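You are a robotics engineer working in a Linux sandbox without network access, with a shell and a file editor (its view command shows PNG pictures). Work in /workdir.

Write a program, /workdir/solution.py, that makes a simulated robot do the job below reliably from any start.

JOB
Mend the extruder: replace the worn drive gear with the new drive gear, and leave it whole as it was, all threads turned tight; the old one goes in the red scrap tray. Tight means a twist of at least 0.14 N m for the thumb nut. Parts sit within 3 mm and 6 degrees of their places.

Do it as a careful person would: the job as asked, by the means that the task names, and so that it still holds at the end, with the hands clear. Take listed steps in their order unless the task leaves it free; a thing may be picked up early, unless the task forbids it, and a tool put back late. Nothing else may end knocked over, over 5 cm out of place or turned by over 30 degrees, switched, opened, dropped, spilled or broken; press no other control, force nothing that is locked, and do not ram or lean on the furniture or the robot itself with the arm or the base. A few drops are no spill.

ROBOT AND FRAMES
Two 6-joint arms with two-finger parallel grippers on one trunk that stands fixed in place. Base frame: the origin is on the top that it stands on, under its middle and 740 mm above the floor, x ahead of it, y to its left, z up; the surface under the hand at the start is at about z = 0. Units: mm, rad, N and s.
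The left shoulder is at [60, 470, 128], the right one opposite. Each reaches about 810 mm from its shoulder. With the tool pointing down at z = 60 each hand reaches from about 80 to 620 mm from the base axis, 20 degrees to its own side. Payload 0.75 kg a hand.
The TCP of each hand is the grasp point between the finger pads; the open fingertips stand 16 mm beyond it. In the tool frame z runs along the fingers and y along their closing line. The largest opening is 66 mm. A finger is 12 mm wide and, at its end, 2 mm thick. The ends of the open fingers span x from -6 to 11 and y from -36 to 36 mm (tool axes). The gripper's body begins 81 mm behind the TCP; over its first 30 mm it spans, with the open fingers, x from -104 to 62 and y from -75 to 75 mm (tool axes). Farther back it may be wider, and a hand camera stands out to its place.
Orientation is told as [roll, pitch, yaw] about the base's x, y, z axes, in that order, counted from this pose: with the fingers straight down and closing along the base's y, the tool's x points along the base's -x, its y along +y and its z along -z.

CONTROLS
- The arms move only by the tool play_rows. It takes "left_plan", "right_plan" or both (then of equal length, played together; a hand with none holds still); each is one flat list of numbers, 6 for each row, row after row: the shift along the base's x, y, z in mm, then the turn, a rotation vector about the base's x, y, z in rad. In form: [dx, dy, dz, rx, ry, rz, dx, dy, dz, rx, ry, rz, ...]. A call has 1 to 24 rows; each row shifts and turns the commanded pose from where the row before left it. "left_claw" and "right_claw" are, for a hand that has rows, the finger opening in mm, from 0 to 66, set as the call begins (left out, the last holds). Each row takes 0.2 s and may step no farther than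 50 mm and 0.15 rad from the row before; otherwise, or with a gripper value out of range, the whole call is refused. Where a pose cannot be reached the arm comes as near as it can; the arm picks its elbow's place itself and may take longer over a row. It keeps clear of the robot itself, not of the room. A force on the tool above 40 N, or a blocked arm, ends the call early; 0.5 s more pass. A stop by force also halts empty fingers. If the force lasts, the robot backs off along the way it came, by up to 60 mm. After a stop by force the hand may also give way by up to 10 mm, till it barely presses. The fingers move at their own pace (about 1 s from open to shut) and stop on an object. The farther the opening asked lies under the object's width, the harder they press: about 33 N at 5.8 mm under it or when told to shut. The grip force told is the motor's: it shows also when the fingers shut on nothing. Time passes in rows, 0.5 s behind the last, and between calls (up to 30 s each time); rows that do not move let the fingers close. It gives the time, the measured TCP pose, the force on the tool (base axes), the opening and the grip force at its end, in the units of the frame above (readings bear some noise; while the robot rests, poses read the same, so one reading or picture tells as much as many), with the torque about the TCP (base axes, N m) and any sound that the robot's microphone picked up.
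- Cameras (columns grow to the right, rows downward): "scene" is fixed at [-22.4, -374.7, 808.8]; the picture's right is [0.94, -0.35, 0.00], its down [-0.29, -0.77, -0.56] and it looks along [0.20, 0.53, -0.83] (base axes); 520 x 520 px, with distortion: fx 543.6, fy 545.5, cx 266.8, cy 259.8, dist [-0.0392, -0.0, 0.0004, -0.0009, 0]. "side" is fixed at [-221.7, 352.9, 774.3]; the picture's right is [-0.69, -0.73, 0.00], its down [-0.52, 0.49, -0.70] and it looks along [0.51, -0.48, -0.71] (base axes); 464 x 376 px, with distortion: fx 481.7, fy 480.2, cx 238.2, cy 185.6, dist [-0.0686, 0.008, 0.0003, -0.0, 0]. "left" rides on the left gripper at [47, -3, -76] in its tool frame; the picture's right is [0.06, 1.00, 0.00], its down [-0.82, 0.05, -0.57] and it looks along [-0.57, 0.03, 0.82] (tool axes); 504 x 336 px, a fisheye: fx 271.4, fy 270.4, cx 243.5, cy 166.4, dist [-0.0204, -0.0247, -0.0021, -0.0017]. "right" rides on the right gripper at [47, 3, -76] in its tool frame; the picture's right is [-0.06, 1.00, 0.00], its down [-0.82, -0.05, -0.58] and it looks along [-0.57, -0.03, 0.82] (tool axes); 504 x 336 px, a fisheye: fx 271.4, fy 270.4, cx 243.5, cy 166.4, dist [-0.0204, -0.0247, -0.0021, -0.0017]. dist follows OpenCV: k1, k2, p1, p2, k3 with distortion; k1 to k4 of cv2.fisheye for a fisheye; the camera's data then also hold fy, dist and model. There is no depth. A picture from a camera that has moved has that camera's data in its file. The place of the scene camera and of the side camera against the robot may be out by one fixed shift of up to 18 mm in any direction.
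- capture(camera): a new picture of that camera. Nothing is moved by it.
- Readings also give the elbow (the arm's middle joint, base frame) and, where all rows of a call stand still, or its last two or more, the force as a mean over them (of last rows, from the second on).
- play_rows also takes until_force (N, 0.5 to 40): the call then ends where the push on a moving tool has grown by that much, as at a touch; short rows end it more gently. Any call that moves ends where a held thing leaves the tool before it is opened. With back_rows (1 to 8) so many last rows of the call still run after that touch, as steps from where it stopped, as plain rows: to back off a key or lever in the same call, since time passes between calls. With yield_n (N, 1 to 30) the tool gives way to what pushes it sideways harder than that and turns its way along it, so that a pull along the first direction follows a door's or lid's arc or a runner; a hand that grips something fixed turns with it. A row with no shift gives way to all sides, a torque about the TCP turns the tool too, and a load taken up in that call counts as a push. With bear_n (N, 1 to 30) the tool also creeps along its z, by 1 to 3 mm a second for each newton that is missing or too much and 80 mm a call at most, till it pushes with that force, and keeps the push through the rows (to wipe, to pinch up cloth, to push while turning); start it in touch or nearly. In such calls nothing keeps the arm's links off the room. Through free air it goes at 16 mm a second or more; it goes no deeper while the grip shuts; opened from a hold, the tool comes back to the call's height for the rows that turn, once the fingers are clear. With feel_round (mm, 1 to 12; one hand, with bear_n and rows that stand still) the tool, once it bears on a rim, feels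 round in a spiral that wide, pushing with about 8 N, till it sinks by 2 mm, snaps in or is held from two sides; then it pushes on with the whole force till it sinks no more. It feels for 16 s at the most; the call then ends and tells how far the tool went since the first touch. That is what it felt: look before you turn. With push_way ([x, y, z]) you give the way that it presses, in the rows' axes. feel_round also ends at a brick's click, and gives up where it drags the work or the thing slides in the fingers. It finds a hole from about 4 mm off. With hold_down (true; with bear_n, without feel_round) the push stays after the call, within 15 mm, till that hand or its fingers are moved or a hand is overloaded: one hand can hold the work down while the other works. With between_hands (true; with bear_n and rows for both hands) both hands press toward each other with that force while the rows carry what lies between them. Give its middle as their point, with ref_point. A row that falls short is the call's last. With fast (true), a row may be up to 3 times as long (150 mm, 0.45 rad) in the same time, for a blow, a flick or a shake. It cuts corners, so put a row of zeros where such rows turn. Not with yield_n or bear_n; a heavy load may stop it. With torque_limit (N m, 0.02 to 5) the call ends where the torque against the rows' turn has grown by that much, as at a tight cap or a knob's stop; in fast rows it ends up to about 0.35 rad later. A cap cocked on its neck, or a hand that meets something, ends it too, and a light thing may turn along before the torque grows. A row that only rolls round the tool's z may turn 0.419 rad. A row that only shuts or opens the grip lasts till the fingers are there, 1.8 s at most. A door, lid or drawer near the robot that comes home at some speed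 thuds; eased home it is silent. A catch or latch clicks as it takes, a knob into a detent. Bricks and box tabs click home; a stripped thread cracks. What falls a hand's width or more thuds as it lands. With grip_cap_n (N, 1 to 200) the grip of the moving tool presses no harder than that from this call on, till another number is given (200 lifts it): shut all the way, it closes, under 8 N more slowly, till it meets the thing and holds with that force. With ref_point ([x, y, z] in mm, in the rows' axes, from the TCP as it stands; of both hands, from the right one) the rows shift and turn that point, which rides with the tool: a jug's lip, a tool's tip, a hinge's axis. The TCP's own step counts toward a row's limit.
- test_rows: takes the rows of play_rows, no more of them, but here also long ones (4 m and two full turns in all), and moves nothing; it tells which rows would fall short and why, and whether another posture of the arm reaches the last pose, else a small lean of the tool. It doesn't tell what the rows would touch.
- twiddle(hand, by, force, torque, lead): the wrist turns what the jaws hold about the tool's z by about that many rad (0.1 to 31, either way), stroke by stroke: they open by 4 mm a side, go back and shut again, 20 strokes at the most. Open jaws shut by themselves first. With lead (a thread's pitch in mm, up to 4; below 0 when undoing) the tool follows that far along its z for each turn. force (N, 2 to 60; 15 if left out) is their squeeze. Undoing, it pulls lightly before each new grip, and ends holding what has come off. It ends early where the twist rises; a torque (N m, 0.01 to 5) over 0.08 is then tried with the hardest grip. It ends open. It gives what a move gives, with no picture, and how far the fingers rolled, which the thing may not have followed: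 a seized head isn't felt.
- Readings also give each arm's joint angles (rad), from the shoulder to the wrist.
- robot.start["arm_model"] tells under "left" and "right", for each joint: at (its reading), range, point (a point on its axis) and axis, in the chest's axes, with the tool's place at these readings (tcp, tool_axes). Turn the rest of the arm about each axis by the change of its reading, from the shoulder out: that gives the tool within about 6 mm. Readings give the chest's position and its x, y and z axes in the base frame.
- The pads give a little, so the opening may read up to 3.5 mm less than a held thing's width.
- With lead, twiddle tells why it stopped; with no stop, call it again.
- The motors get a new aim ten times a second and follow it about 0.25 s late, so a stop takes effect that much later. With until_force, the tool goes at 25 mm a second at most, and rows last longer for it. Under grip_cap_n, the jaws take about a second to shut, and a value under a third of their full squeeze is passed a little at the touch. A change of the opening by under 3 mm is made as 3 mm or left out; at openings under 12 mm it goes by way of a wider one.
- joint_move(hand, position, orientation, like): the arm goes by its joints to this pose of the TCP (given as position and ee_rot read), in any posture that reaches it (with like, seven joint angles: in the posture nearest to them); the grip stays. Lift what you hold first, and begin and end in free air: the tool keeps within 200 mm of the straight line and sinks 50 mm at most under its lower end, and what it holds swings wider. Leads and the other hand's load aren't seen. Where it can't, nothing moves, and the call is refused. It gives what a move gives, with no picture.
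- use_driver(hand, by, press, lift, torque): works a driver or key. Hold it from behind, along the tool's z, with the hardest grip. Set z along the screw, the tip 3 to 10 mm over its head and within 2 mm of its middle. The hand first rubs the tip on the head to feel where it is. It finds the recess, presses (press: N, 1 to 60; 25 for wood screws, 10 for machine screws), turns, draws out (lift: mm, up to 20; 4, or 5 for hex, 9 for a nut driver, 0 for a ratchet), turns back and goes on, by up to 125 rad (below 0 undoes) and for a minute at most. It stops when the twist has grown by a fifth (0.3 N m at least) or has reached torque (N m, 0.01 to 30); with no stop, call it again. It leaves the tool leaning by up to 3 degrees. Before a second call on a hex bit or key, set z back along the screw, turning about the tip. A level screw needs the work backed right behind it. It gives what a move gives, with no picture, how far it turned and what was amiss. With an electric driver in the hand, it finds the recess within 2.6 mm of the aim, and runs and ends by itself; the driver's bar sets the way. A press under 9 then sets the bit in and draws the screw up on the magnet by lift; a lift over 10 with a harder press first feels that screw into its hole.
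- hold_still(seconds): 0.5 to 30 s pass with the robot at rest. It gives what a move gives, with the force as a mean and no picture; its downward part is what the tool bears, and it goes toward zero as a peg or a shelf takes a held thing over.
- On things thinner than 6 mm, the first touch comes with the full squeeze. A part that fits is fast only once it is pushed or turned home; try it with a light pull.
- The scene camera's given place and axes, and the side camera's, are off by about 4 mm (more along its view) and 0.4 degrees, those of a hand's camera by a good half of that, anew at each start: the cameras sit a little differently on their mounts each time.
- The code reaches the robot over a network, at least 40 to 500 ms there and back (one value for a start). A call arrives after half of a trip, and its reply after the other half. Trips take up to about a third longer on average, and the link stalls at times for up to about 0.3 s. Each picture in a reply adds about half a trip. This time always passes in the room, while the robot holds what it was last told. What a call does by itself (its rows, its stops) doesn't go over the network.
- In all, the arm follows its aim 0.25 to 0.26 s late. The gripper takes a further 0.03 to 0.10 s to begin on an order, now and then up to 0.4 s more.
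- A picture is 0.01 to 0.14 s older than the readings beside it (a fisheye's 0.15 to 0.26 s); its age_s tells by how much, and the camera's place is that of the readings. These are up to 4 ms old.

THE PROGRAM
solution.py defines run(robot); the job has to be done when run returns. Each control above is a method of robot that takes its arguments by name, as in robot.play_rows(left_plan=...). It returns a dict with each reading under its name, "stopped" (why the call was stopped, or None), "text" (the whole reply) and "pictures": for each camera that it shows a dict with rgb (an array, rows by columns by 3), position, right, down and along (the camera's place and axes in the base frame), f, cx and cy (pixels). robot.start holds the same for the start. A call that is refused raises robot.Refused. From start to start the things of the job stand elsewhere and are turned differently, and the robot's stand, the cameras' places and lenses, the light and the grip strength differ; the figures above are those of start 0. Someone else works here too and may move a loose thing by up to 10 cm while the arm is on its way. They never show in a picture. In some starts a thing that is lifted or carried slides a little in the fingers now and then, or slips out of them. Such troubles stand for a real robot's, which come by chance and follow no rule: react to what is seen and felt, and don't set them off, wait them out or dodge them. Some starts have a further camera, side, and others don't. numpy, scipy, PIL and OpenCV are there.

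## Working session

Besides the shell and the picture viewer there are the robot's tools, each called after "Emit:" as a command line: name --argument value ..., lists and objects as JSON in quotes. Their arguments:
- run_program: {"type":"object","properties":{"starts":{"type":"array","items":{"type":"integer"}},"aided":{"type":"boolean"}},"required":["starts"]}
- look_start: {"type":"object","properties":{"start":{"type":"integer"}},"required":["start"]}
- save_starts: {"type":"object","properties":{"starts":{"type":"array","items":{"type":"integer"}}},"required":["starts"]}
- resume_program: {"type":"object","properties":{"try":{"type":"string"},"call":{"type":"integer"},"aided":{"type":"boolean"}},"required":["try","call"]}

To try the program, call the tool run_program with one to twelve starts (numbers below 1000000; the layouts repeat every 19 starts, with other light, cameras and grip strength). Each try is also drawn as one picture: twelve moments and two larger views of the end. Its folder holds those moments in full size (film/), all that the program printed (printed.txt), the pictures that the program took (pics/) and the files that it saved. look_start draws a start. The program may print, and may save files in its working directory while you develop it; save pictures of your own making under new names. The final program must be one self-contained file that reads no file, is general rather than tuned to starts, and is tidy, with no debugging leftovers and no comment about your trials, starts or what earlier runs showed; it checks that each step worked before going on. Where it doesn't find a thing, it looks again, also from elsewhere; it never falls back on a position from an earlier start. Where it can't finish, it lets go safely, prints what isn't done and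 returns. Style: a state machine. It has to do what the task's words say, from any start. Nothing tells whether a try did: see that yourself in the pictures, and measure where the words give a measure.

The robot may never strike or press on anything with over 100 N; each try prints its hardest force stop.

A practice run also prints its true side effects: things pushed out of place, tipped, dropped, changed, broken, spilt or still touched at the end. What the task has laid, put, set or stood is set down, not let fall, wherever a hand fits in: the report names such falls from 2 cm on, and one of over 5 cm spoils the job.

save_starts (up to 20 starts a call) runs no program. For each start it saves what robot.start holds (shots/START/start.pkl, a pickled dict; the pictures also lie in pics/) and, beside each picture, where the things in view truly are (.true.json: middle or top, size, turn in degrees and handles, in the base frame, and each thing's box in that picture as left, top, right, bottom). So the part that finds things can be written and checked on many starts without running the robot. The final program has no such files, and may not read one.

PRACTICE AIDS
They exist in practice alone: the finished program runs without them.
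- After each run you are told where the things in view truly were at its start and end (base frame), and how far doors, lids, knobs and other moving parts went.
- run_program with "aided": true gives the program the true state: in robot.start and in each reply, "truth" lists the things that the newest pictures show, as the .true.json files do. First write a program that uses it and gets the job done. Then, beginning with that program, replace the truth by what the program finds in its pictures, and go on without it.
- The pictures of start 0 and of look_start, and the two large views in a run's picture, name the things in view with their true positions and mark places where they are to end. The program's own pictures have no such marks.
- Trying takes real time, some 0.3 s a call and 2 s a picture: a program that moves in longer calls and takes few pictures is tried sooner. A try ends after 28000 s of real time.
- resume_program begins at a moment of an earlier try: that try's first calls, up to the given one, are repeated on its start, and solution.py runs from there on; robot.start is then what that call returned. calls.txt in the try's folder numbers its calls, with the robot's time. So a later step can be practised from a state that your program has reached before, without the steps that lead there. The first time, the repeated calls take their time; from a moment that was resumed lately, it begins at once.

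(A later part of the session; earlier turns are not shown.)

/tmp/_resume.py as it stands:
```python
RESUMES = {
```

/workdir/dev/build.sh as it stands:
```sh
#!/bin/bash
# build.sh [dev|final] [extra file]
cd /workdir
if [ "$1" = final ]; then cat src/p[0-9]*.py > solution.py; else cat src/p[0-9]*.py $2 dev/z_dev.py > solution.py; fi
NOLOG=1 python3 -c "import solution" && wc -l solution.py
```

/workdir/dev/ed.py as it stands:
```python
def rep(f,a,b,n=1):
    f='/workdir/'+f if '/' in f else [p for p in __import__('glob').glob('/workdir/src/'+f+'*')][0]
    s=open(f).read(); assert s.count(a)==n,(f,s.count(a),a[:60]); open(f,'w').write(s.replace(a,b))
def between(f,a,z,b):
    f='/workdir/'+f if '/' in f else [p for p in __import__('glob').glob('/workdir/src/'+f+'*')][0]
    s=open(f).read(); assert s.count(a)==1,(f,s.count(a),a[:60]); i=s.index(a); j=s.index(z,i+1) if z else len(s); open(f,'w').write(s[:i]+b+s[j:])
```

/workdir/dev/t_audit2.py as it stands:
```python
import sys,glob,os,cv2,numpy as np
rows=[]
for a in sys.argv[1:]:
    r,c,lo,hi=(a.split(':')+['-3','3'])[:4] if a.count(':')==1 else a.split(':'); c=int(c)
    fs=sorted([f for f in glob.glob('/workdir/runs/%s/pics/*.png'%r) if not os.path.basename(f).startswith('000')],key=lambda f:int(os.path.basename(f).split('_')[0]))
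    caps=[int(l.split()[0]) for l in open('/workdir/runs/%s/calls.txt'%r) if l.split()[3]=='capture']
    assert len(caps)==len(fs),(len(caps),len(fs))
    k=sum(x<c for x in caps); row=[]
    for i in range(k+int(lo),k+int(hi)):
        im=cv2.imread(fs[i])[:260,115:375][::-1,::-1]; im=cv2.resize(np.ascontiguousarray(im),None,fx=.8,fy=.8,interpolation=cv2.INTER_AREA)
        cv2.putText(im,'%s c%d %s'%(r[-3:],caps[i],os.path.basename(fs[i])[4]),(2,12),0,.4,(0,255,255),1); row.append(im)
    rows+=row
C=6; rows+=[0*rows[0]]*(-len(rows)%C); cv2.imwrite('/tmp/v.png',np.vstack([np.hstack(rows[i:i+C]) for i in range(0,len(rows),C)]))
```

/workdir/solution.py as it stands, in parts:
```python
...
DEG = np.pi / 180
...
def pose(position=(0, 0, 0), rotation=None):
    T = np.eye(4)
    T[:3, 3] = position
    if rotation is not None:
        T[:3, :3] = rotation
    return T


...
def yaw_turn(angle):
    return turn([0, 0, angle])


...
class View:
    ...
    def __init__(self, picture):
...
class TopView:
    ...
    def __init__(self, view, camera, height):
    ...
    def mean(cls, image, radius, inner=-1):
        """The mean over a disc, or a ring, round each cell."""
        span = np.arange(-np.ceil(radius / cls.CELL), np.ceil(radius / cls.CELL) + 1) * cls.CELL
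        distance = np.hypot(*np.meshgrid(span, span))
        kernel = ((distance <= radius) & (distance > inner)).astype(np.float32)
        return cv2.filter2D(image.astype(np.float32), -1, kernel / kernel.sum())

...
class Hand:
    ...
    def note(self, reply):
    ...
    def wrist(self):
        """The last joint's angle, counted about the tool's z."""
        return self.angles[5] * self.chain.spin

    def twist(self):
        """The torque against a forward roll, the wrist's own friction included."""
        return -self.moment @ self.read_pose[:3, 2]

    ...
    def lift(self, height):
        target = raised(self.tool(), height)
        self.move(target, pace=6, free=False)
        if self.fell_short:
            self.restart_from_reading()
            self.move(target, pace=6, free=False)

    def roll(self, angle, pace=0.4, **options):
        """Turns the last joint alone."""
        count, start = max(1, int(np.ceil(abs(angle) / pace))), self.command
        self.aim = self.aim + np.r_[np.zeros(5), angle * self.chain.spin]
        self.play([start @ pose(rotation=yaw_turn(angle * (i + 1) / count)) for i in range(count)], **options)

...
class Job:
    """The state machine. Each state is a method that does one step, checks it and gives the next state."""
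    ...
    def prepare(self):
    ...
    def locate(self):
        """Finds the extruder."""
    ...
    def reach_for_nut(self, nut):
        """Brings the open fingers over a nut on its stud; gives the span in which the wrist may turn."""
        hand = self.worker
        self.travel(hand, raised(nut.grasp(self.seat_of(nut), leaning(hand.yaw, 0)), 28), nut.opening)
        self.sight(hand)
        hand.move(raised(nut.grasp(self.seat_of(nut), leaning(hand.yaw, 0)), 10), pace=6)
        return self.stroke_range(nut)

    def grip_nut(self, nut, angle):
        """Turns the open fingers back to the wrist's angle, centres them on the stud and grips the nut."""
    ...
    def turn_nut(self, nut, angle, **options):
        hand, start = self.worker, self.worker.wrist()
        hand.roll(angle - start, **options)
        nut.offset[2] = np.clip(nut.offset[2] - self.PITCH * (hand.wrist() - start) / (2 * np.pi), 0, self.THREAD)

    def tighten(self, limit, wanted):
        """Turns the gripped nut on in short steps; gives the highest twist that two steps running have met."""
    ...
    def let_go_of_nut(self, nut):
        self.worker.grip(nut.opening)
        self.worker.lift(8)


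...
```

View /tmp/v.png

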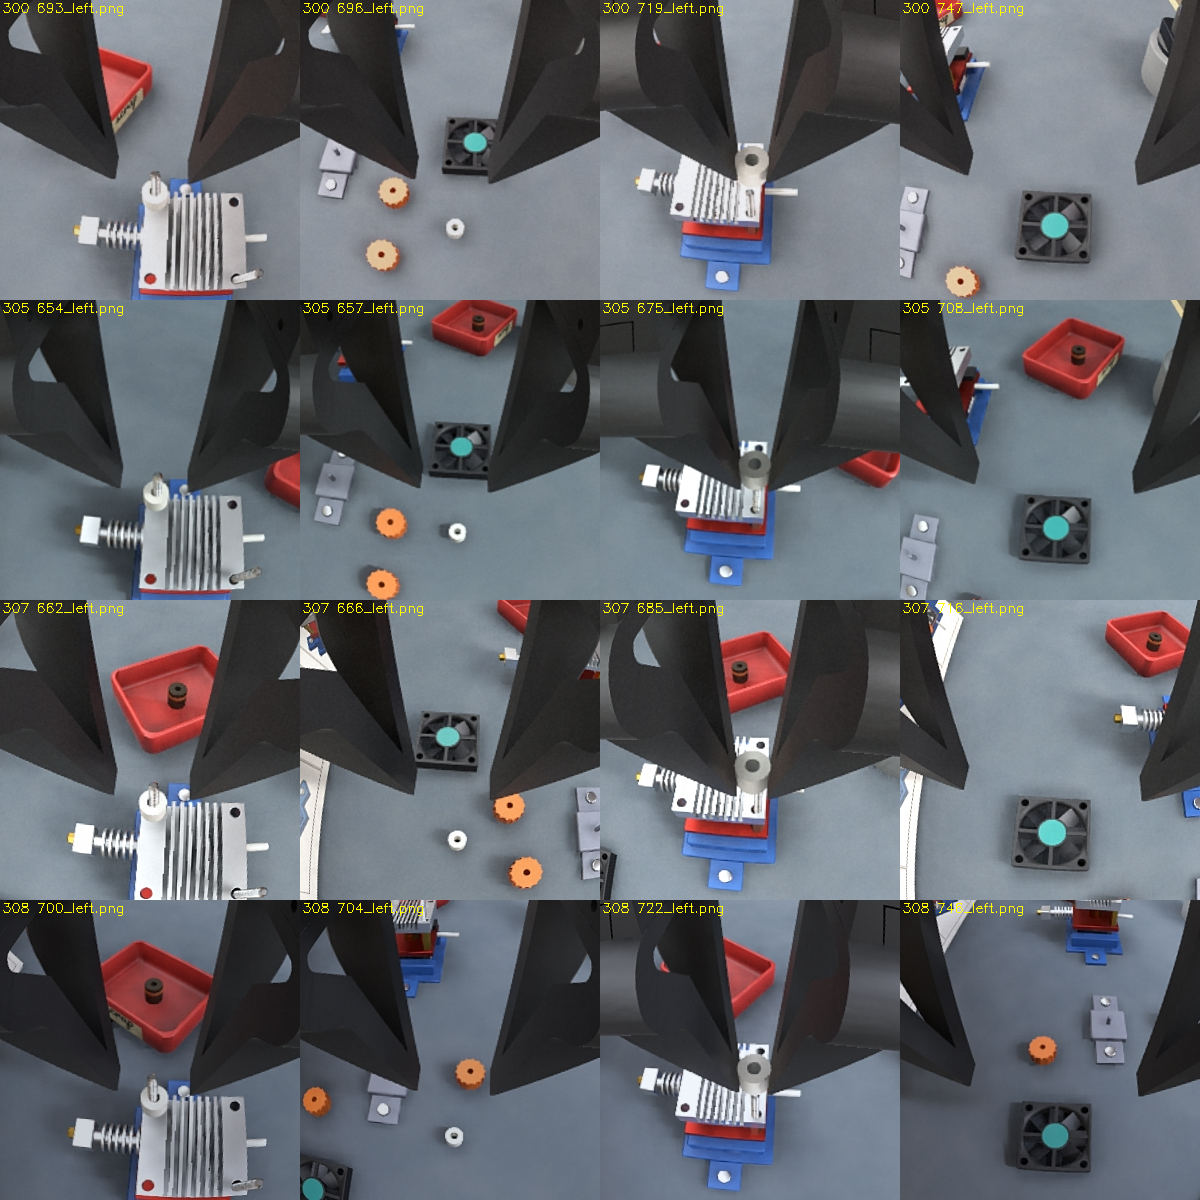

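View /workdir/runs/041_start304/film.png

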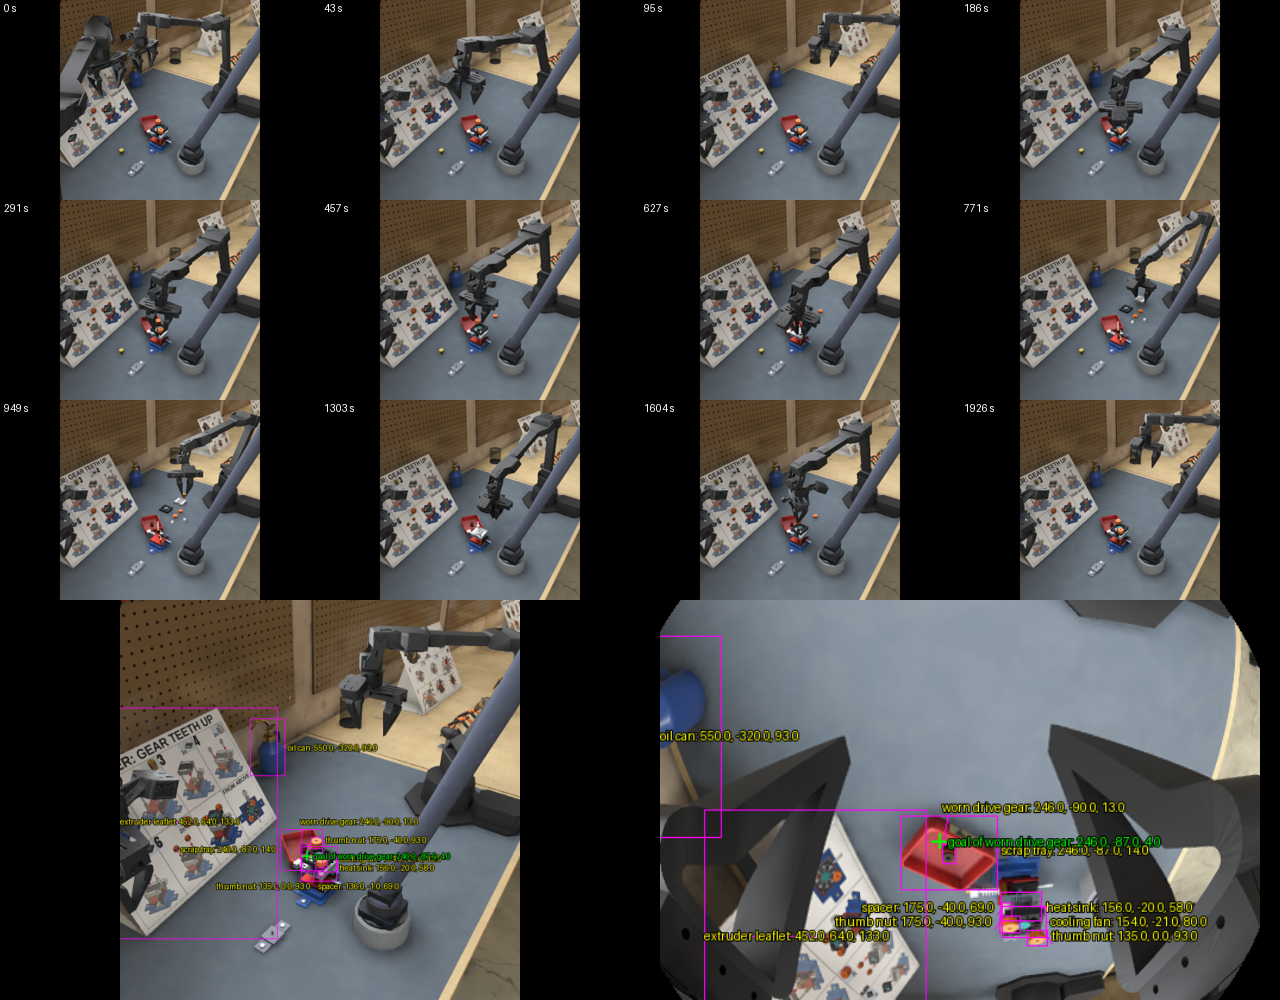

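```bash
cd /workdir; cat dev/resume.sh; tail -3 runs/041_start304/calls.txt; cat > /tmp/x_meas.py <<'E'


def run(robot):
    job = Job(robot)
    job.prepare(); job.locate()
    hand = job.worker
    def angle():
        r = robot.capture(camera=hand.side)
        return [(t.get("name"), t.get("middle"), t.get("turn", t.get("turned"))) for t in r.get("truth", []) if "nut" in str(t.get("name"))]
    for nut in job.stack[-2:]:
        job.part = nut
        low, high = job.reach_for_nut(nut)
        hand.roll((low + high) / 2 + 0.6 - hand.wrist())
        job.grip_nut(nut, (low + high) / 2)
        print("friction %.3f" % job.wrist_frictions[-1], angle())
        w0, f = hand.wrist(), job.wrist_frictions[-1]
        out = []
        for _ in range(22):
            hand.roll(0.012)
            out.append("%.0f:%.2f" % (1e3 * (hand.wrist() - w0), hand.twist()))
            if hand.twist() > f + 0.19:
                break
        print("on  ", " ".join(out), angle())
        out = []
        for _ in range(34):
            hand.roll(-0.012)
            out.append("%.0f:%.2f" % (1e3 * (hand.wrist() - w0), hand.twist()))
        print("back", " ".join(out), angle())
        job.let_go_of_nut(nut)
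        hand.lift(25)
E
cat src/p[0-9]*.py /tmp/x_meas.py > solution.py; python3 -c "import solution"; python3 - <<'E'
import json,glob
print(open(sorted(glob.glob('/workdir/shots/*/pics/*.true.json'))[0]).read()[:500])
E
```

```text
#!/bin/bash
# resume.sh run call [calls to run] [extra]: builds solution.py to go on from the state dumped at that call
cd /workdir; f=$(ls runs/$1/job_$(printf %04d $2)_*.z | tail -1); n=${f##*job_????_}; n=${n%.z}
echo "RESUME = ($2, '$n', '$(base64 -w0 $f)', $2 + ${3:-100000})" > /tmp/_resume.py; [ -n "$4" ] && cat $4 >> /tmp/_resume.py
dev/build.sh dev /tmp/_resume.py; echo $f
1168 1923.9 s play_rows
1169 1924.9 s play_rows
1170 1926.1 s play_rows
{"time_s": 0.0, "things": [{"name": "new drive gear", "centre": [245.0, 106.0, 9.0], "size": [16.0, 16.0, 18.0], "yaw": -60.0, "tilt": 0, "foot_top_z": [0.0, 18.0], "box": [219, -34, 235, -20]}, {"name": "heat sink", "centre": [155.0, -20.0, 58.0], "size": [50.0, 50.0, 12.0], "yaw": -90.0, "tilt": 0, "foot_top_z": [52.0, 64.0], "box": [62, -106, 153, -43]}, {"name": "spacer", "centre": [175.0, -40.0, 69.0], "size": [12.0, 12.0, 11.0], "yaw": -90.0, "tilt": 0, "foot_top_z": [64.0, 75.0], "box": [
```

```bash
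cd /workdir; grep -n "truth" dev/z_dev.py | head -5; python3 - <<'E'
s=open('/tmp/x_meas.py').read()
s=s.replace('''        return [(t.get("name"), t.get("middle"), t.get("turn", t.get("turned"))) for t in r.get("truth", []) if "nut" in str(t.get("name"))]''',
'''        things = r.get("truth", [])
        things = things.get("things", []) if isinstance(things, dict) else things
        return [t.get("yaw") for t in things if "nut" in str(t.get("name"))]''')
open('/tmp/x_meas.py','w').write(s)
E
cat src/p[0-9]*.py /tmp/x_meas.py > solution.py; python3 -c "import solution"
```

```text
13:    def __init__(s, r): s.r = r; s.start = r.start; s.Refused = r.Refused; s.truth = None
20:                _N['pic'] += 1; s.truth = rep.get('truth')
21:                for p in rep['pictures'].values(): p['id'] = _N['call']; p['truth'] = s.truth
133:    if s.robot.truth and not part.is_on_post():
134:        t = min(s.robot.truth, key=lambda t: np.linalg.norm(np.array(t.get('centre', (1e3, 0, 0))) - place(T, part.middle)))
```

Emit:
resume_program --try "041_start304" --call 1170 --aided true

```text
start 304: the program crashed; ended at 1926 s after 0 calls; force stops 0; side effects: none; picture: runs/042_start304/film.png
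truly, at the start (base frame, mm): new drive gear middle [245.0, 106.0, 9.0], turned -60.0 degrees; heat sink middle [155.0, -20.0, 58.0], turned -90.0 degrees; spacer middle [175.0, -40.0, 69.0], turned -90.0 degrees; spacer middle [135.0, 0.0, 69.0], turned -90.0 degrees; cooling fan middle [155.0, -20.0, 80.0], turned -90.0 degrees; thumb nut middle [175.0, -40.0, 93.0], turned -90.0 degrees; thumb nut middle [135.0, 0.0, 93.0], turned -90.0 degrees; red scrap tray top [246.0, -87.0, 4.0], turned -38.0 degrees; scrap tray middle [246.0, -87.0, 14.0], turned -38.0 degrees; extruder leaflet middle [452.0, 64.0, 133.0], turned -84.0 degrees; oil can middle [550.0, -320.0, 93.0], turned -70.0 degrees
truly, at the end (base frame, mm): new drive gear middle [155.0, -20.0, 40.0], turned 7.0 degrees; heat sink middle [156.0, -20.0, 58.0], turned -90.0 degrees; spacer middle [175.0, -40.0, 69.0], turned -90.0 degrees; spacer middle [136.0, -1.0, 69.0], turned -89.0 degrees; cooling fan middle [154.0, -21.0, 80.0], turned -90.0 degrees; thumb nut middle [175.0, -40.0, 93.0], turned 122.0 degrees; thumb nut middle [135.0, 0.0, 93.0], turned -136.0 degrees; worn drive gear middle [246.0, -90.0, 13.0], turned -132.0 degrees; red scrap tray top [246.0, -87.0, 4.0], turned -38.0 degrees; scrap tray middle [246.0, -87.0, 14.0], turned -38.0 degrees; extruder leaflet middle [452.0, 64.0, 133.0], turned -84.0 degrees; oil can middle [550.0, -320.0, 93.0], turned -70.0 degrees
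Traceback (most recent call last):
  File "solution.py", line 2124, in run
    job = Job(robot)
  File "solution.py", line 1325, in __init__
    self.hands = [Hand(robot, side, self.gauge) for side in ("left", "right")]
                  ~~~~^^^^^^^^^^^^^^^^^^^^^^^^^
  File "solution.py", line 705, in __init__
    self.told_mount = inverse(self.read_pose) @ View(start["pictures"][side]).told
                                                     ~~~~~~~~~~~~~~~~~^^^^^^
KeyError: 'left'
```

Emit:
run_program --starts '[304]' --aided true

```text
start 304: the program ran to its end; ended at 202 s after 172 calls; force stops 0; side effects: none; picture: runs/043_start304/film.png
truly, at the start (base frame, mm): new drive gear middle [245.0, 106.0, 9.0], turned -60.0 degrees; heat sink middle [155.0, -20.0, 58.0], turned -90.0 degrees; spacer middle [175.0, -40.0, 69.0], turned -90.0 degrees; spacer middle [135.0, 0.0, 69.0], turned -90.0 degrees; cooling fan middle [155.0, -20.0, 80.0], turned -90.0 degrees; thumb nut middle [175.0, -40.0, 93.0], turned -90.0 degrees; thumb nut middle [135.0, 0.0, 93.0], turned -90.0 degrees; red scrap tray top [246.0, -87.0, 4.0], turned -38.0 degrees; scrap tray middle [246.0, -87.0, 14.0], turned -38.0 degrees; extruder leaflet middle [452.0, 64.0, 133.0], turned -84.0 degrees; oil can middle [550.0, -320.0, 93.0], turned -70.0 degrees
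truly, at the end (base frame, mm): new drive gear middle [245.0, 106.0, 9.0], turned -60.0 degrees; heat sink middle [155.0, -20.0, 58.0], turned -90.0 degrees; spacer middle [175.0, -40.0, 69.0], turned -90.0 degrees; spacer middle [135.0, 0.0, 69.0], turned -90.0 degrees; cooling fan middle [155.0, -20.0, 80.0], turned -90.0 degrees; thumb nut middle [175.0, -40.0, 93.0], turned -79.0 degrees; thumb nut middle [135.0, 0.0, 93.0], turned -83.0 degrees; red scrap tray top [246.0, -87.0, 4.0], turned -38.0 degrees; scrap tray middle [246.0, -87.0, 14.0], turned -38.0 degrees; extruder leaflet middle [452.0, 64.0, 133.0], turned -84.0 degrees
friction 0.011 [-90.0, -90.0]
on   7:0.10 17:0.09 29:0.08 40:0.05 61:0.10 69:0.07 78:0.09 89:0.13 104:0.12 115:0.14 132:0.09 141:0.10 151:0.13 164:0.13 171:0.14 191:0.18 200:0.17 216:0.13 223:0.10 239:0.11 247:0.13 262:0.13 [-101.0, -90.0]
back 264:-0.05 253:-0.07 247:-0.10 232:-0.14 214:-0.14 199:-0.08 193:-0.10 185:-0.14 170:-0.11 160:-0.10 147:-0.10 126:-0.09 119:-0.11 110:-0.09 89:-0.10 86:-0.09 72:-0.12 67:-0.07 48:-0.11 38:-0.11 23:-0.07 16:-0.06 -2:-0.07 -8:-0.03 -26:-0.09 -31:-0.08 -47:-0.06 -62:-0.06 -71:-0.11 -91:-0.06 -99:-0.07 -110:-0.05 -118:-0.08 -135:-0.05 [-79.0, -90.0]
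friction 0.010 [-79.0, -90.0]
on   12:0.12 20:0.09 29:0.11 44:0.08 52:0.15 68:0.13 76:0.13 92:0.11 101:0.14 114:0.14 128:0.14 134:0.14 149:0.12 163:0.13 176:0.14 182:0.15 200:0.11 207:0.13 223:0.15 230:0.13 247:0.15 259:0.12 [-79.0, -105.0]
back 261:-0.08 258:-0.07 244:-0.09 227:-0.11 218:-0.09 204:-0.14 189:-0.14 179:-0.12 174:-0.08 156:-0.09 145:-0.12 133:-0.10 120:-0.12 106:-0.14 101:-0.09 88:-0.15 71:-0.11 67:-0.05 53:-0.07 36:-0.08 24:-0.09 17:-0.14 -2:-0.09 -9:-0.06 -22:-0.12 -35:-0.06 -48:-0.09 -63:-0.12 -72:-0.09 -85:-0.09 -97:-0.07 -111:-0.07 -120:-0.05 -137:-0.10 [-79.0, -83.0]
```

```bash
cd /workdir; python3 - <<'E'
s=open('/tmp/x_meas.py').read()
s=s.replace('''    job = Job(robot)
''','''    robot.start["pictures"] = {n: robot.capture(camera=n)["pictures"][n] for n in ("left", "right", "scene")}
    print(sorted(robot.start))
    job = Job(robot)
''').replace("f + 0.19","f + 0.30").replace("range(22)","range(14)").replace("range(34)","range(20)")
open('/tmp/x_meas.py','w').write(s)
E
cat src/p[0-9]*.py /tmp/x_meas.py > solution.py; python3 -c "import solution"
```

```text
(no output)
```

Emit:
resume_program --try "041_start304" --call 1170 --aided true

```text
start 304: the program ran to its end; ended at 2080 s after 132 calls; force stops 0; side effects: none; picture: runs/044_start304/film.png
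truly, at the start (base frame, mm): new drive gear middle [245.0, 106.0, 9.0], turned -60.0 degrees; heat sink middle [155.0, -20.0, 58.0], turned -90.0 degrees; spacer middle [175.0, -40.0, 69.0], turned -90.0 degrees; spacer middle [135.0, 0.0, 69.0], turned -90.0 degrees; cooling fan middle [155.0, -20.0, 80.0], turned -90.0 degrees; thumb nut middle [175.0, -40.0, 93.0], turned -90.0 degrees; thumb nut middle [135.0, 0.0, 93.0], turned -90.0 degrees; red scrap tray top [246.0, -87.0, 4.0], turned -38.0 degrees; scrap tray middle [246.0, -87.0, 14.0], turned -38.0 degrees; extruder leaflet middle [452.0, 64.0, 133.0], turned -84.0 degrees; oil can middle [550.0, -320.0, 93.0], turned -70.0 degrees
truly, at the end (base frame, mm): heat sink middle [156.0, -20.0, 58.0], turned -90.0 degrees; spacer middle [175.0, -40.0, 69.0], turned -90.0 degrees; spacer middle [136.0, -1.0, 69.0], turned -89.0 degrees; cooling fan middle [154.0, -21.0, 80.0], turned -90.0 degrees; thumb nut middle [175.0, -40.0, 93.0], turned 129.0 degrees; thumb nut middle [135.0, 0.0, 93.0], turned -132.0 degrees; worn drive gear middle [246.0, -90.0, 13.0], turned -132.0 degrees; red scrap tray top [246.0, -87.0, 4.0], turned -38.0 degrees; scrap tray middle [246.0, -87.0, 14.0], turned -38.0 degrees; extruder leaflet middle [452.0, 64.0, 133.0], turned -84.0 degrees
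['arm_model', 'chest axes', 'chest position', 'left_contact_force', 'left_ee_rot', 'left_elbow', 'left_finger_force', 'left_joint angles', 'left_moment', 'left_opening', 'left_position', 'pictures', "right joints allow a turn about the tool's z of", 'right_contact_force', 'right_ee_rot', 'right_elbow', 'right_finger_force', 'right_joint angles', 'right_moment', 'right_opening', 'right_position', 'stopped', 't', 'text', 'truth']
friction 0.002 [122.0, -136.0]
on   2:0.12 7:0.23 17:0.20 31:0.19 47:0.25 59:0.20 71:0.18 82:0.17 96:0.25 106:0.16 119:0.15 130:0.19 141:0.20 151:0.16 [117.0, -136.0]
back 155:0.06 156:-0.05 143:-0.24 137:-0.19 123:-0.19 109:-0.23 102:-0.17 85:-0.17 71:-0.19 62:-0.18 47:-0.20 38:-0.13 24:-0.18 15:-0.20 -2:-0.15 -9:-0.13 -27:-0.12 -34:-0.15 -53:-0.16 -60:-0.17 [129.0, -136.0]
friction 0.030 [129.0, -136.0]
on   0:0.01 8:0.21 20:0.22 29:0.23 40:0.28 52:0.19 64:0.28 81:0.23 92:0.22 100:0.24 112:0.31 125:0.22 143:0.29 151:0.27 [129.0, -143.0]
back 156:0.05 153:-0.18 148:-0.16 133:-0.26 118:-0.21 109:-0.29 97:-0.24 81:-0.19 74:-0.16 60:-0.21 42:-0.20 34:-0.16 17:-0.20 12:-0.14 -6:-0.18 -16:-0.17 -29:-0.20 -41:-0.19 -55:-0.21 -64:-0.16 [129.0, -132.0]
```

```bash
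cd /workdir; cat > /tmp/x_meas2.py <<'E'


def run(robot):
    robot.start["pictures"] = {n: robot.capture(camera=n)["pictures"][n] for n in ("left", "right", "scene")}
    job = Job(robot)
    job.prepare(); job.locate()
    hand = job.worker
    def angle():
        r = robot.capture(camera=hand.side)
        things = r.get("truth", [])
        things = things.get("things", []) if isinstance(things, dict) else things
        return [t.get("yaw") for t in things if "nut" in str(t.get("name"))]
    for nut in job.stack[-1:]:
        job.part = nut
        low, high = job.reach_for_nut(nut)
        job.grip_nut(nut, low)
        print("range %.2f %.2f friction %.3f" % (low, high, job.wrist_frictions[-1]), angle())
        w0 = hand.wrist()
        for block in range(9):
            out = []
            for _ in range(6):
                if hand.wrist() > high - 0.1:
                    break
                hand.roll(0.07)
                out.append("%.2f:%.2f" % (hand.wrist() - w0, hand.twist()))
                if "crack" in hand.text or hand.stopped:
                    out.append(hand.text[-200:])
            print(" ".join(out), angle())
        print(hand.text)
        hand.note(robot.hold_still(seconds=2)); a = hand.twist()
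        hand.note(robot.hold_still(seconds=2)); b = hand.twist()
        hand.note(robot.hold_still(seconds=2)); c = hand.twist()
        hand.note(robot.hold_still(seconds=2)); d = hand.twist()
        print("held still", a, b, c, d)
        job.let_go_of_nut(nut)
        hand.lift(25)
E
cat src/p[0-9]*.py /tmp/x_meas2.py > solution.py; python3 -c "import solution"
```

```text
(no output)
```

Emit:
resume_program --try "041_start304" --call 1170 --aided true

```text
start 304: the program ran to its end; ended at 2050 s after 105 calls; force stops 0; side effects: none; picture: runs/045_start304/film.png
truly, at the start (base frame, mm): new drive gear middle [245.0, 106.0, 9.0], turned -60.0 degrees; heat sink middle [155.0, -20.0, 58.0], turned -90.0 degrees; spacer middle [175.0, -40.0, 69.0], turned -90.0 degrees; spacer middle [135.0, 0.0, 69.0], turned -90.0 degrees; cooling fan middle [155.0, -20.0, 80.0], turned -90.0 degrees; thumb nut middle [175.0, -40.0, 93.0], turned -90.0 degrees; thumb nut middle [135.0, 0.0, 93.0], turned -90.0 degrees; red scrap tray top [246.0, -87.0, 4.0], turned -38.0 degrees; scrap tray middle [246.0, -87.0, 14.0], turned -38.0 degrees; extruder leaflet middle [452.0, 64.0, 133.0], turned -84.0 degrees; oil can middle [550.0, -320.0, 93.0], turned -70.0 degrees
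truly, at the end (base frame, mm): heat sink middle [156.0, -20.0, 58.0], turned -90.0 degrees; spacer middle [175.0, -40.0, 69.0], turned -90.0 degrees; spacer middle [136.0, -1.0, 69.0], turned -89.0 degrees; cooling fan middle [154.0, -21.0, 80.0], turned -90.0 degrees; thumb nut middle [175.0, -40.0, 93.0], turned 122.0 degrees; thumb nut middle [135.0, 0.0, 93.0], turned 171.0 degrees; worn drive gear middle [246.0, -90.0, 13.0], turned -132.0 degrees; red scrap tray top [246.0, -87.0, 4.0], turned -38.0 degrees; scrap tray middle [246.0, -87.0, 14.0], turned -38.0 degrees; extruder leaflet middle [452.0, 64.0, 133.0], turned -84.0 degrees
range -0.75 2.75 friction 0.029 [122.0, -136.0]
0.06:-0.02 0.13:0.17 0.20:0.21 0.26:0.30 0.33:0.33 0.40:0.33 [122.0, -148.0]
0.47:0.34 0.54:0.38 0.62:0.42 0.68:0.38 0.75:0.45 0.82:0.48 [122.0, -169.0]
0.88:0.49 0.96:0.58 1.02:0.50 1.10:0.52 1.17:0.48 1.24:0.47 [122.0, -178.0]
1.31:0.26 1.38:0.48 1.45:0.25 1.52:0.25 1.59:0.28 1.66:0.37 [122.0, 180.0]
1.73:0.39 1.80:0.39 1.86:0.60 1.94:0.26 2.01:0.32 2.08:0.46 [122.0, 173.0]
2.14:0.59 2.23:0.19 2.29:0.23 2.36:0.20 2.43:0.23 2.51:0.17 [122.0, 172.0]
2.57:0.48 2.63:0.65 2.72:0.02 2.79:0.14 2.86:-0.01 est position: [0.0, -0.1, 127.9]
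chest axes: [[1.0, 0.0, 0.0], [0.0, 1.0, 0.0], [0.0, 0.0, 1.0]]
stopped in row 1 (right hand): the held thing left the tool; the commanded pose is now the measured one 2.92:0.07 [122.0, 171.0]
3.00:0.01 3.06:0.07 3.14:0.04 3.20:0.05 3.27:0.04 3.34:0.07 [122.0, 171.0]
3.41:0.04 [122.0, 171.0]
t: 2032.8
left_position: [230.1, 330.7, 231.5]
left_ee_rot: [0.009, -0.005, -1.571]
left_contact_force: [0.7, -0.7, -0.2]
left_moment: [0.03, 0.03, 0.02]
left_opening: 66.0
left_finger_force: 0.1
left_joint angles: [0.688, -0.468, 0.0, 2.009, -0.002, 1.59, -0.883]
left_elbow: [-2.9, 522.1, 423.1]
right_position: [123.6, 9.1, 111.6]
right_ee_rot: [-0.033, 0.066, -1.267]
right_contact_force: [0.7, 1.2, 0.2]
right_moment: [0.0, -0.06, 0.04]
right_opening: 0.0
right_finger_force: 25.5
right_joint angles: [1.414, 0.438, 0.0, 1.347, 0.061, 1.312, 2.665]
right_elbow: [87.9, -291.0, 373.9]
right joints allow a turn about the tool's z of: [0.349, -5.585]
chest position: [0.0, -0.1, 127.9]
chest axes: [[1.0, 0.0, 0.0], [0.0, 1.0, 0.0], [0.0, 0.0, 1.0]]
held still 0.046745840256454244 0.002110685486587861 0.04463515476986638 0.05462988444752046
```

```bash
cd /workdir; cp /tmp/final_041.py solution.py; cat > /tmp/e.py <<'E'
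import sys; sys.path.insert(0,'/workdir/dev')
from ed import rep
rep('p40','''def __init__(self, name, kind, seat, twist=0.0, where="fitted"):''','''def __init__(self, name, kind, seat, yaw=0.0, where="fitted"):''')
rep('p40','''        self.span = self.width
        self.seat = pose(seat, yaw_turn(twist))''','''        self.span, self.twist = self.width, 0.0
        self.seat = pose(seat, yaw_turn(yaw))''')
rep('p50','''(0, 0, 31), twist=28 * DEG)''','''(0, 0, 31), yaw=28 * DEG)''')
rep('p50','''(0, 0, 31), twist=28 * DEG, where''','''(0, 0, 31), yaw=28 * DEG, where''')
rep('p50','''    TWIST, LEAST_TWIST = 0.21, 0.16
''','''    SNUG, LEAST_TWIST, TWIST = 0.12, 0.19, 0.26  # N m at the wrist's motor, of which the nut gets a little less
''')
rep('p50','''        wanted = self.TWIST
''','''        wanted, snug = self.TWIST, False
''')
rep('p50','''            self.turn_nut(nut, high, pace=0.3, torque_limit=0.12)
            twist = self.tighten(high, wanted) if hand.stopped else 0.0
            self.let_go_of_nut(nut)
            if twist > wanted:
''','''            if not snug:
                self.turn_nut(nut, high, pace=0.3, torque_limit=self.SNUG)
            nut.twist = self.tighten(high, wanted) if snug or hand.stopped else 0.0
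            self.let_go_of_nut(nut)
            if nut.twist > wanted:
''')
rep('p50','''            if twist > 0.12:
                wanted = max(self.LEAST_TWIST, wanted - 0.015)
''','''            snug = nut.twist > self.SNUG
            if snug:
                wanted = max(self.LEAST_TWIST, wanted - 0.015)
''')
rep('p50','''gives the highest twist that two steps running have met."""
        hand, last, best = self.worker, 0.0, 0.0
        for _ in range(15):''','''gives the highest twist met, as a mean over three steps."""
        hand, twists, best = self.worker, [], 0.0
        for _ in range(20):''')
rep('p50','''            twist = hand.twist() - np.mean(self.wrist_frictions)
            last, best = twist, max(best, min(last, twist))
''','''            twists.append(hand.twist() - np.mean(self.wrist_frictions))
            best = max(best, sum(twists[-3:]) / 3)
''')
rep('p50','''        print("The new gear is fitted, the extruder is whole and tight, and the worn gear lies in the tray.")
''','''        print("The new gear is fitted, the extruder is whole, and the worn gear lies in the tray. "
              "The thumb nuts took %.2f and %.2f N m." % tuple(nut.twist for nut in self.stack[-2:]))
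''')
E
python3 /tmp/e.py; grep -n "twist" src/p*.py | cut -c1-150; python3 dev/t_audit2.py 041_start304:700:0:24 041_start307:679:-1:5; grep -c . runs/041_start304/calls.txt
```

```text
src/p30_arm.py:142:    def twist(self):
src/p40_bench.py:23:        self.span, self.twist = self.width, 0.0
src/p50_job.py:310:            nut.twist = self.tighten(high, wanted) if snug or hand.stopped else 0.0
src/p50_job.py:312:            if nut.twist > wanted:
src/p50_job.py:316:            snug = nut.twist > self.SNUG
src/p50_job.py:357:              "The thumb nuts took %.2f and %.2f N m." % tuple(nut.twist for nut in self.stack[-2:]))
src/p50_job.py:789:        self.wrist_frictions.append(abs(hand.twist()))
src/p50_job.py:801:        """Turns the gripped nut on in short steps; gives the highest twist met, as a mean over three steps."""
src/p50_job.py:802:        hand, twists, best = self.worker, [], 0.0
src/p50_job.py:807:            twists.append(hand.twist() - np.mean(self.wrist_frictions))
src/p50_job.py:808:            best = max(best, sum(twists[-3:]) / 3)
1170
```

View /tmp/v.png

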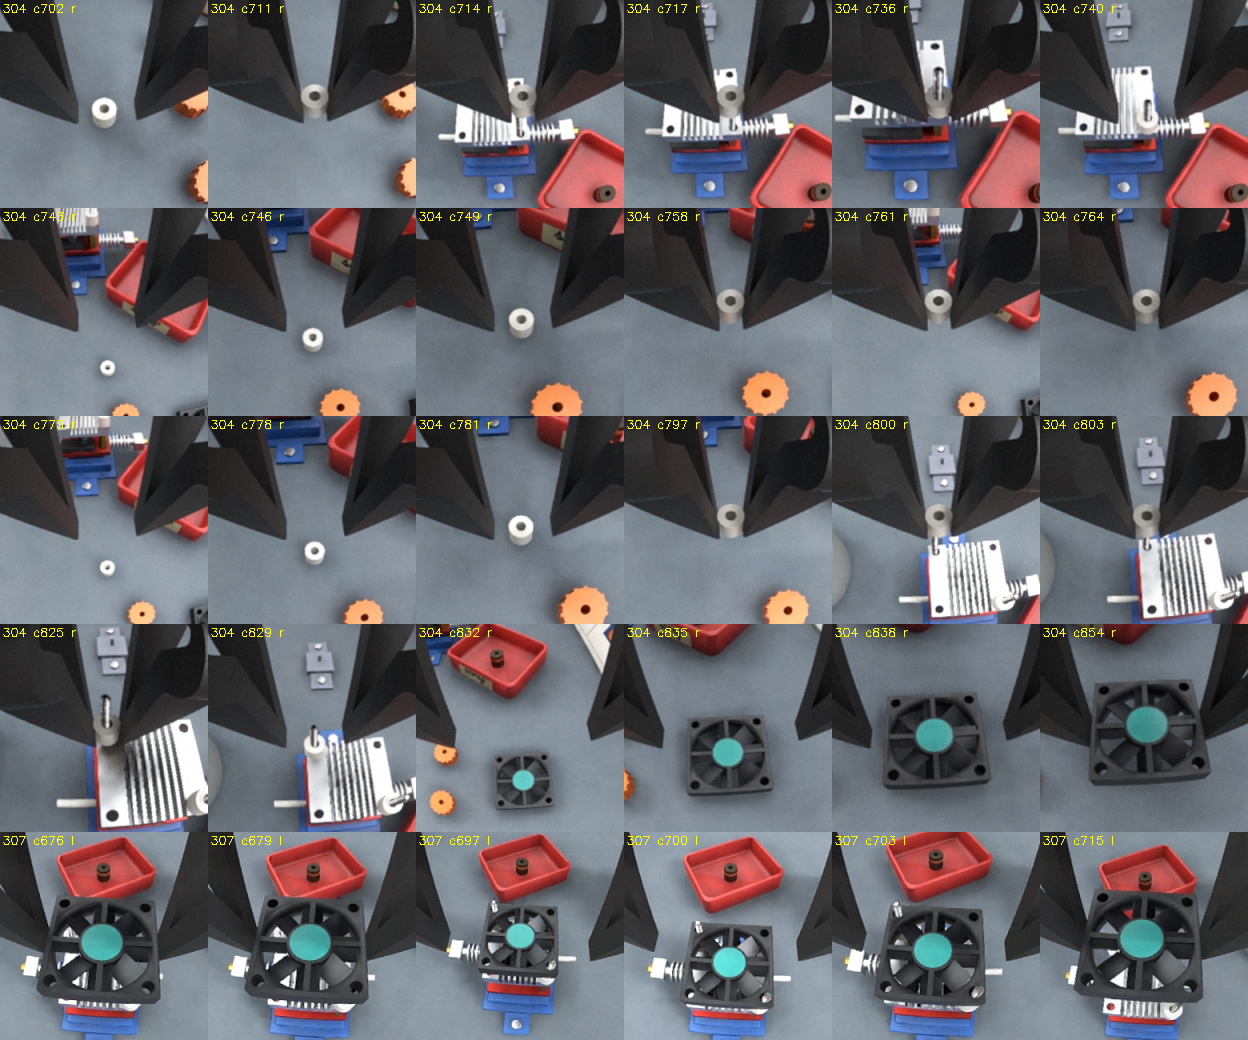

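```bash
cd /workdir; dev/build.sh final; awk 'length>120' solution.py | wc -l; cp solution.py /tmp/final_046.py; diff /tmp/final_041.py solution.py
```

```text
2123 solution.py
0
959c959
<     def __init__(self, name, kind, seat, twist=0.0, where="fitted"):
---
>     def __init__(self, name, kind, seat, yaw=0.0, where="fitted"):
967,968c967,968
<         self.span = self.width
<         self.seat = pose(seat, yaw_turn(twist))
---
>         self.span, self.twist = self.width, 0.0
>         self.seat = pose(seat, yaw_turn(yaw))
1319c1319
<     TWIST, LEAST_TWIST = 0.21, 0.16
---
>     SNUG, LEAST_TWIST, TWIST = 0.12, 0.19, 0.26  # N m at the wrist's motor, of which the nut gets a little less
1327,1328c1327,1328
<         self.worn = Part("worn gear", "worn", (0, 0, 31), twist=28 * DEG)
<         self.gear = Part("new gear", "gear", (0, 0, 31), twist=28 * DEG, where="lost")
---
>         self.worn = Part("worn gear", "worn", (0, 0, 31), yaw=28 * DEG)
>         self.gear = Part("new gear", "gear", (0, 0, 31), yaw=28 * DEG, where="lost")
1609c1609
<         wanted = self.TWIST
---
>         wanted, snug = self.TWIST, False
1614,1615c1614,1616
<             self.turn_nut(nut, high, pace=0.3, torque_limit=0.12)
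<             twist = self.tighten(high, wanted) if hand.stopped else 0.0
---
>             if not snug:
>                 self.turn_nut(nut, high, pace=0.3, torque_limit=self.SNUG)
>             nut.twist = self.tighten(high, wanted) if snug or hand.stopped else 0.0
1617c1618
<             if twist > wanted:
---
>             if nut.twist > wanted:
1621c1622,1623
<             if twist > 0.12:
---
>             snug = nut.twist > self.SNUG
>             if snug:
1660c1662,1663
<         print("The new gear is fitted, the extruder is whole and tight, and the worn gear lies in the tray.")
---
>         print("The new gear is fitted, the extruder is whole, and the worn gear lies in the tray. "
>               "The thumb nuts took %.2f and %.2f N m." % tuple(nut.twist for nut in self.stack[-2:]))
2104,2106c2107,2109
<         """Turns the gripped nut on in short steps; gives the highest twist that two steps running have met."""
<         hand, last, best = self.worker, 0.0, 0.0
<         for _ in range(15):
---
>         """Turns the gripped nut on in short steps; gives the highest twist met, as a mean over three steps."""
>         hand, twists, best = self.worker, [], 0.0
>         for _ in range(20):
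2110,2111c2113,2114
<             twist = hand.twist() - np.mean(self.wrist_frictions)
<             last, best = twist, max(best, min(last, twist))
---
>             twists.append(hand.twist() - np.mean(self.wrist_frictions))
>             best = max(best, sum(twists[-3:]) / 3)
```

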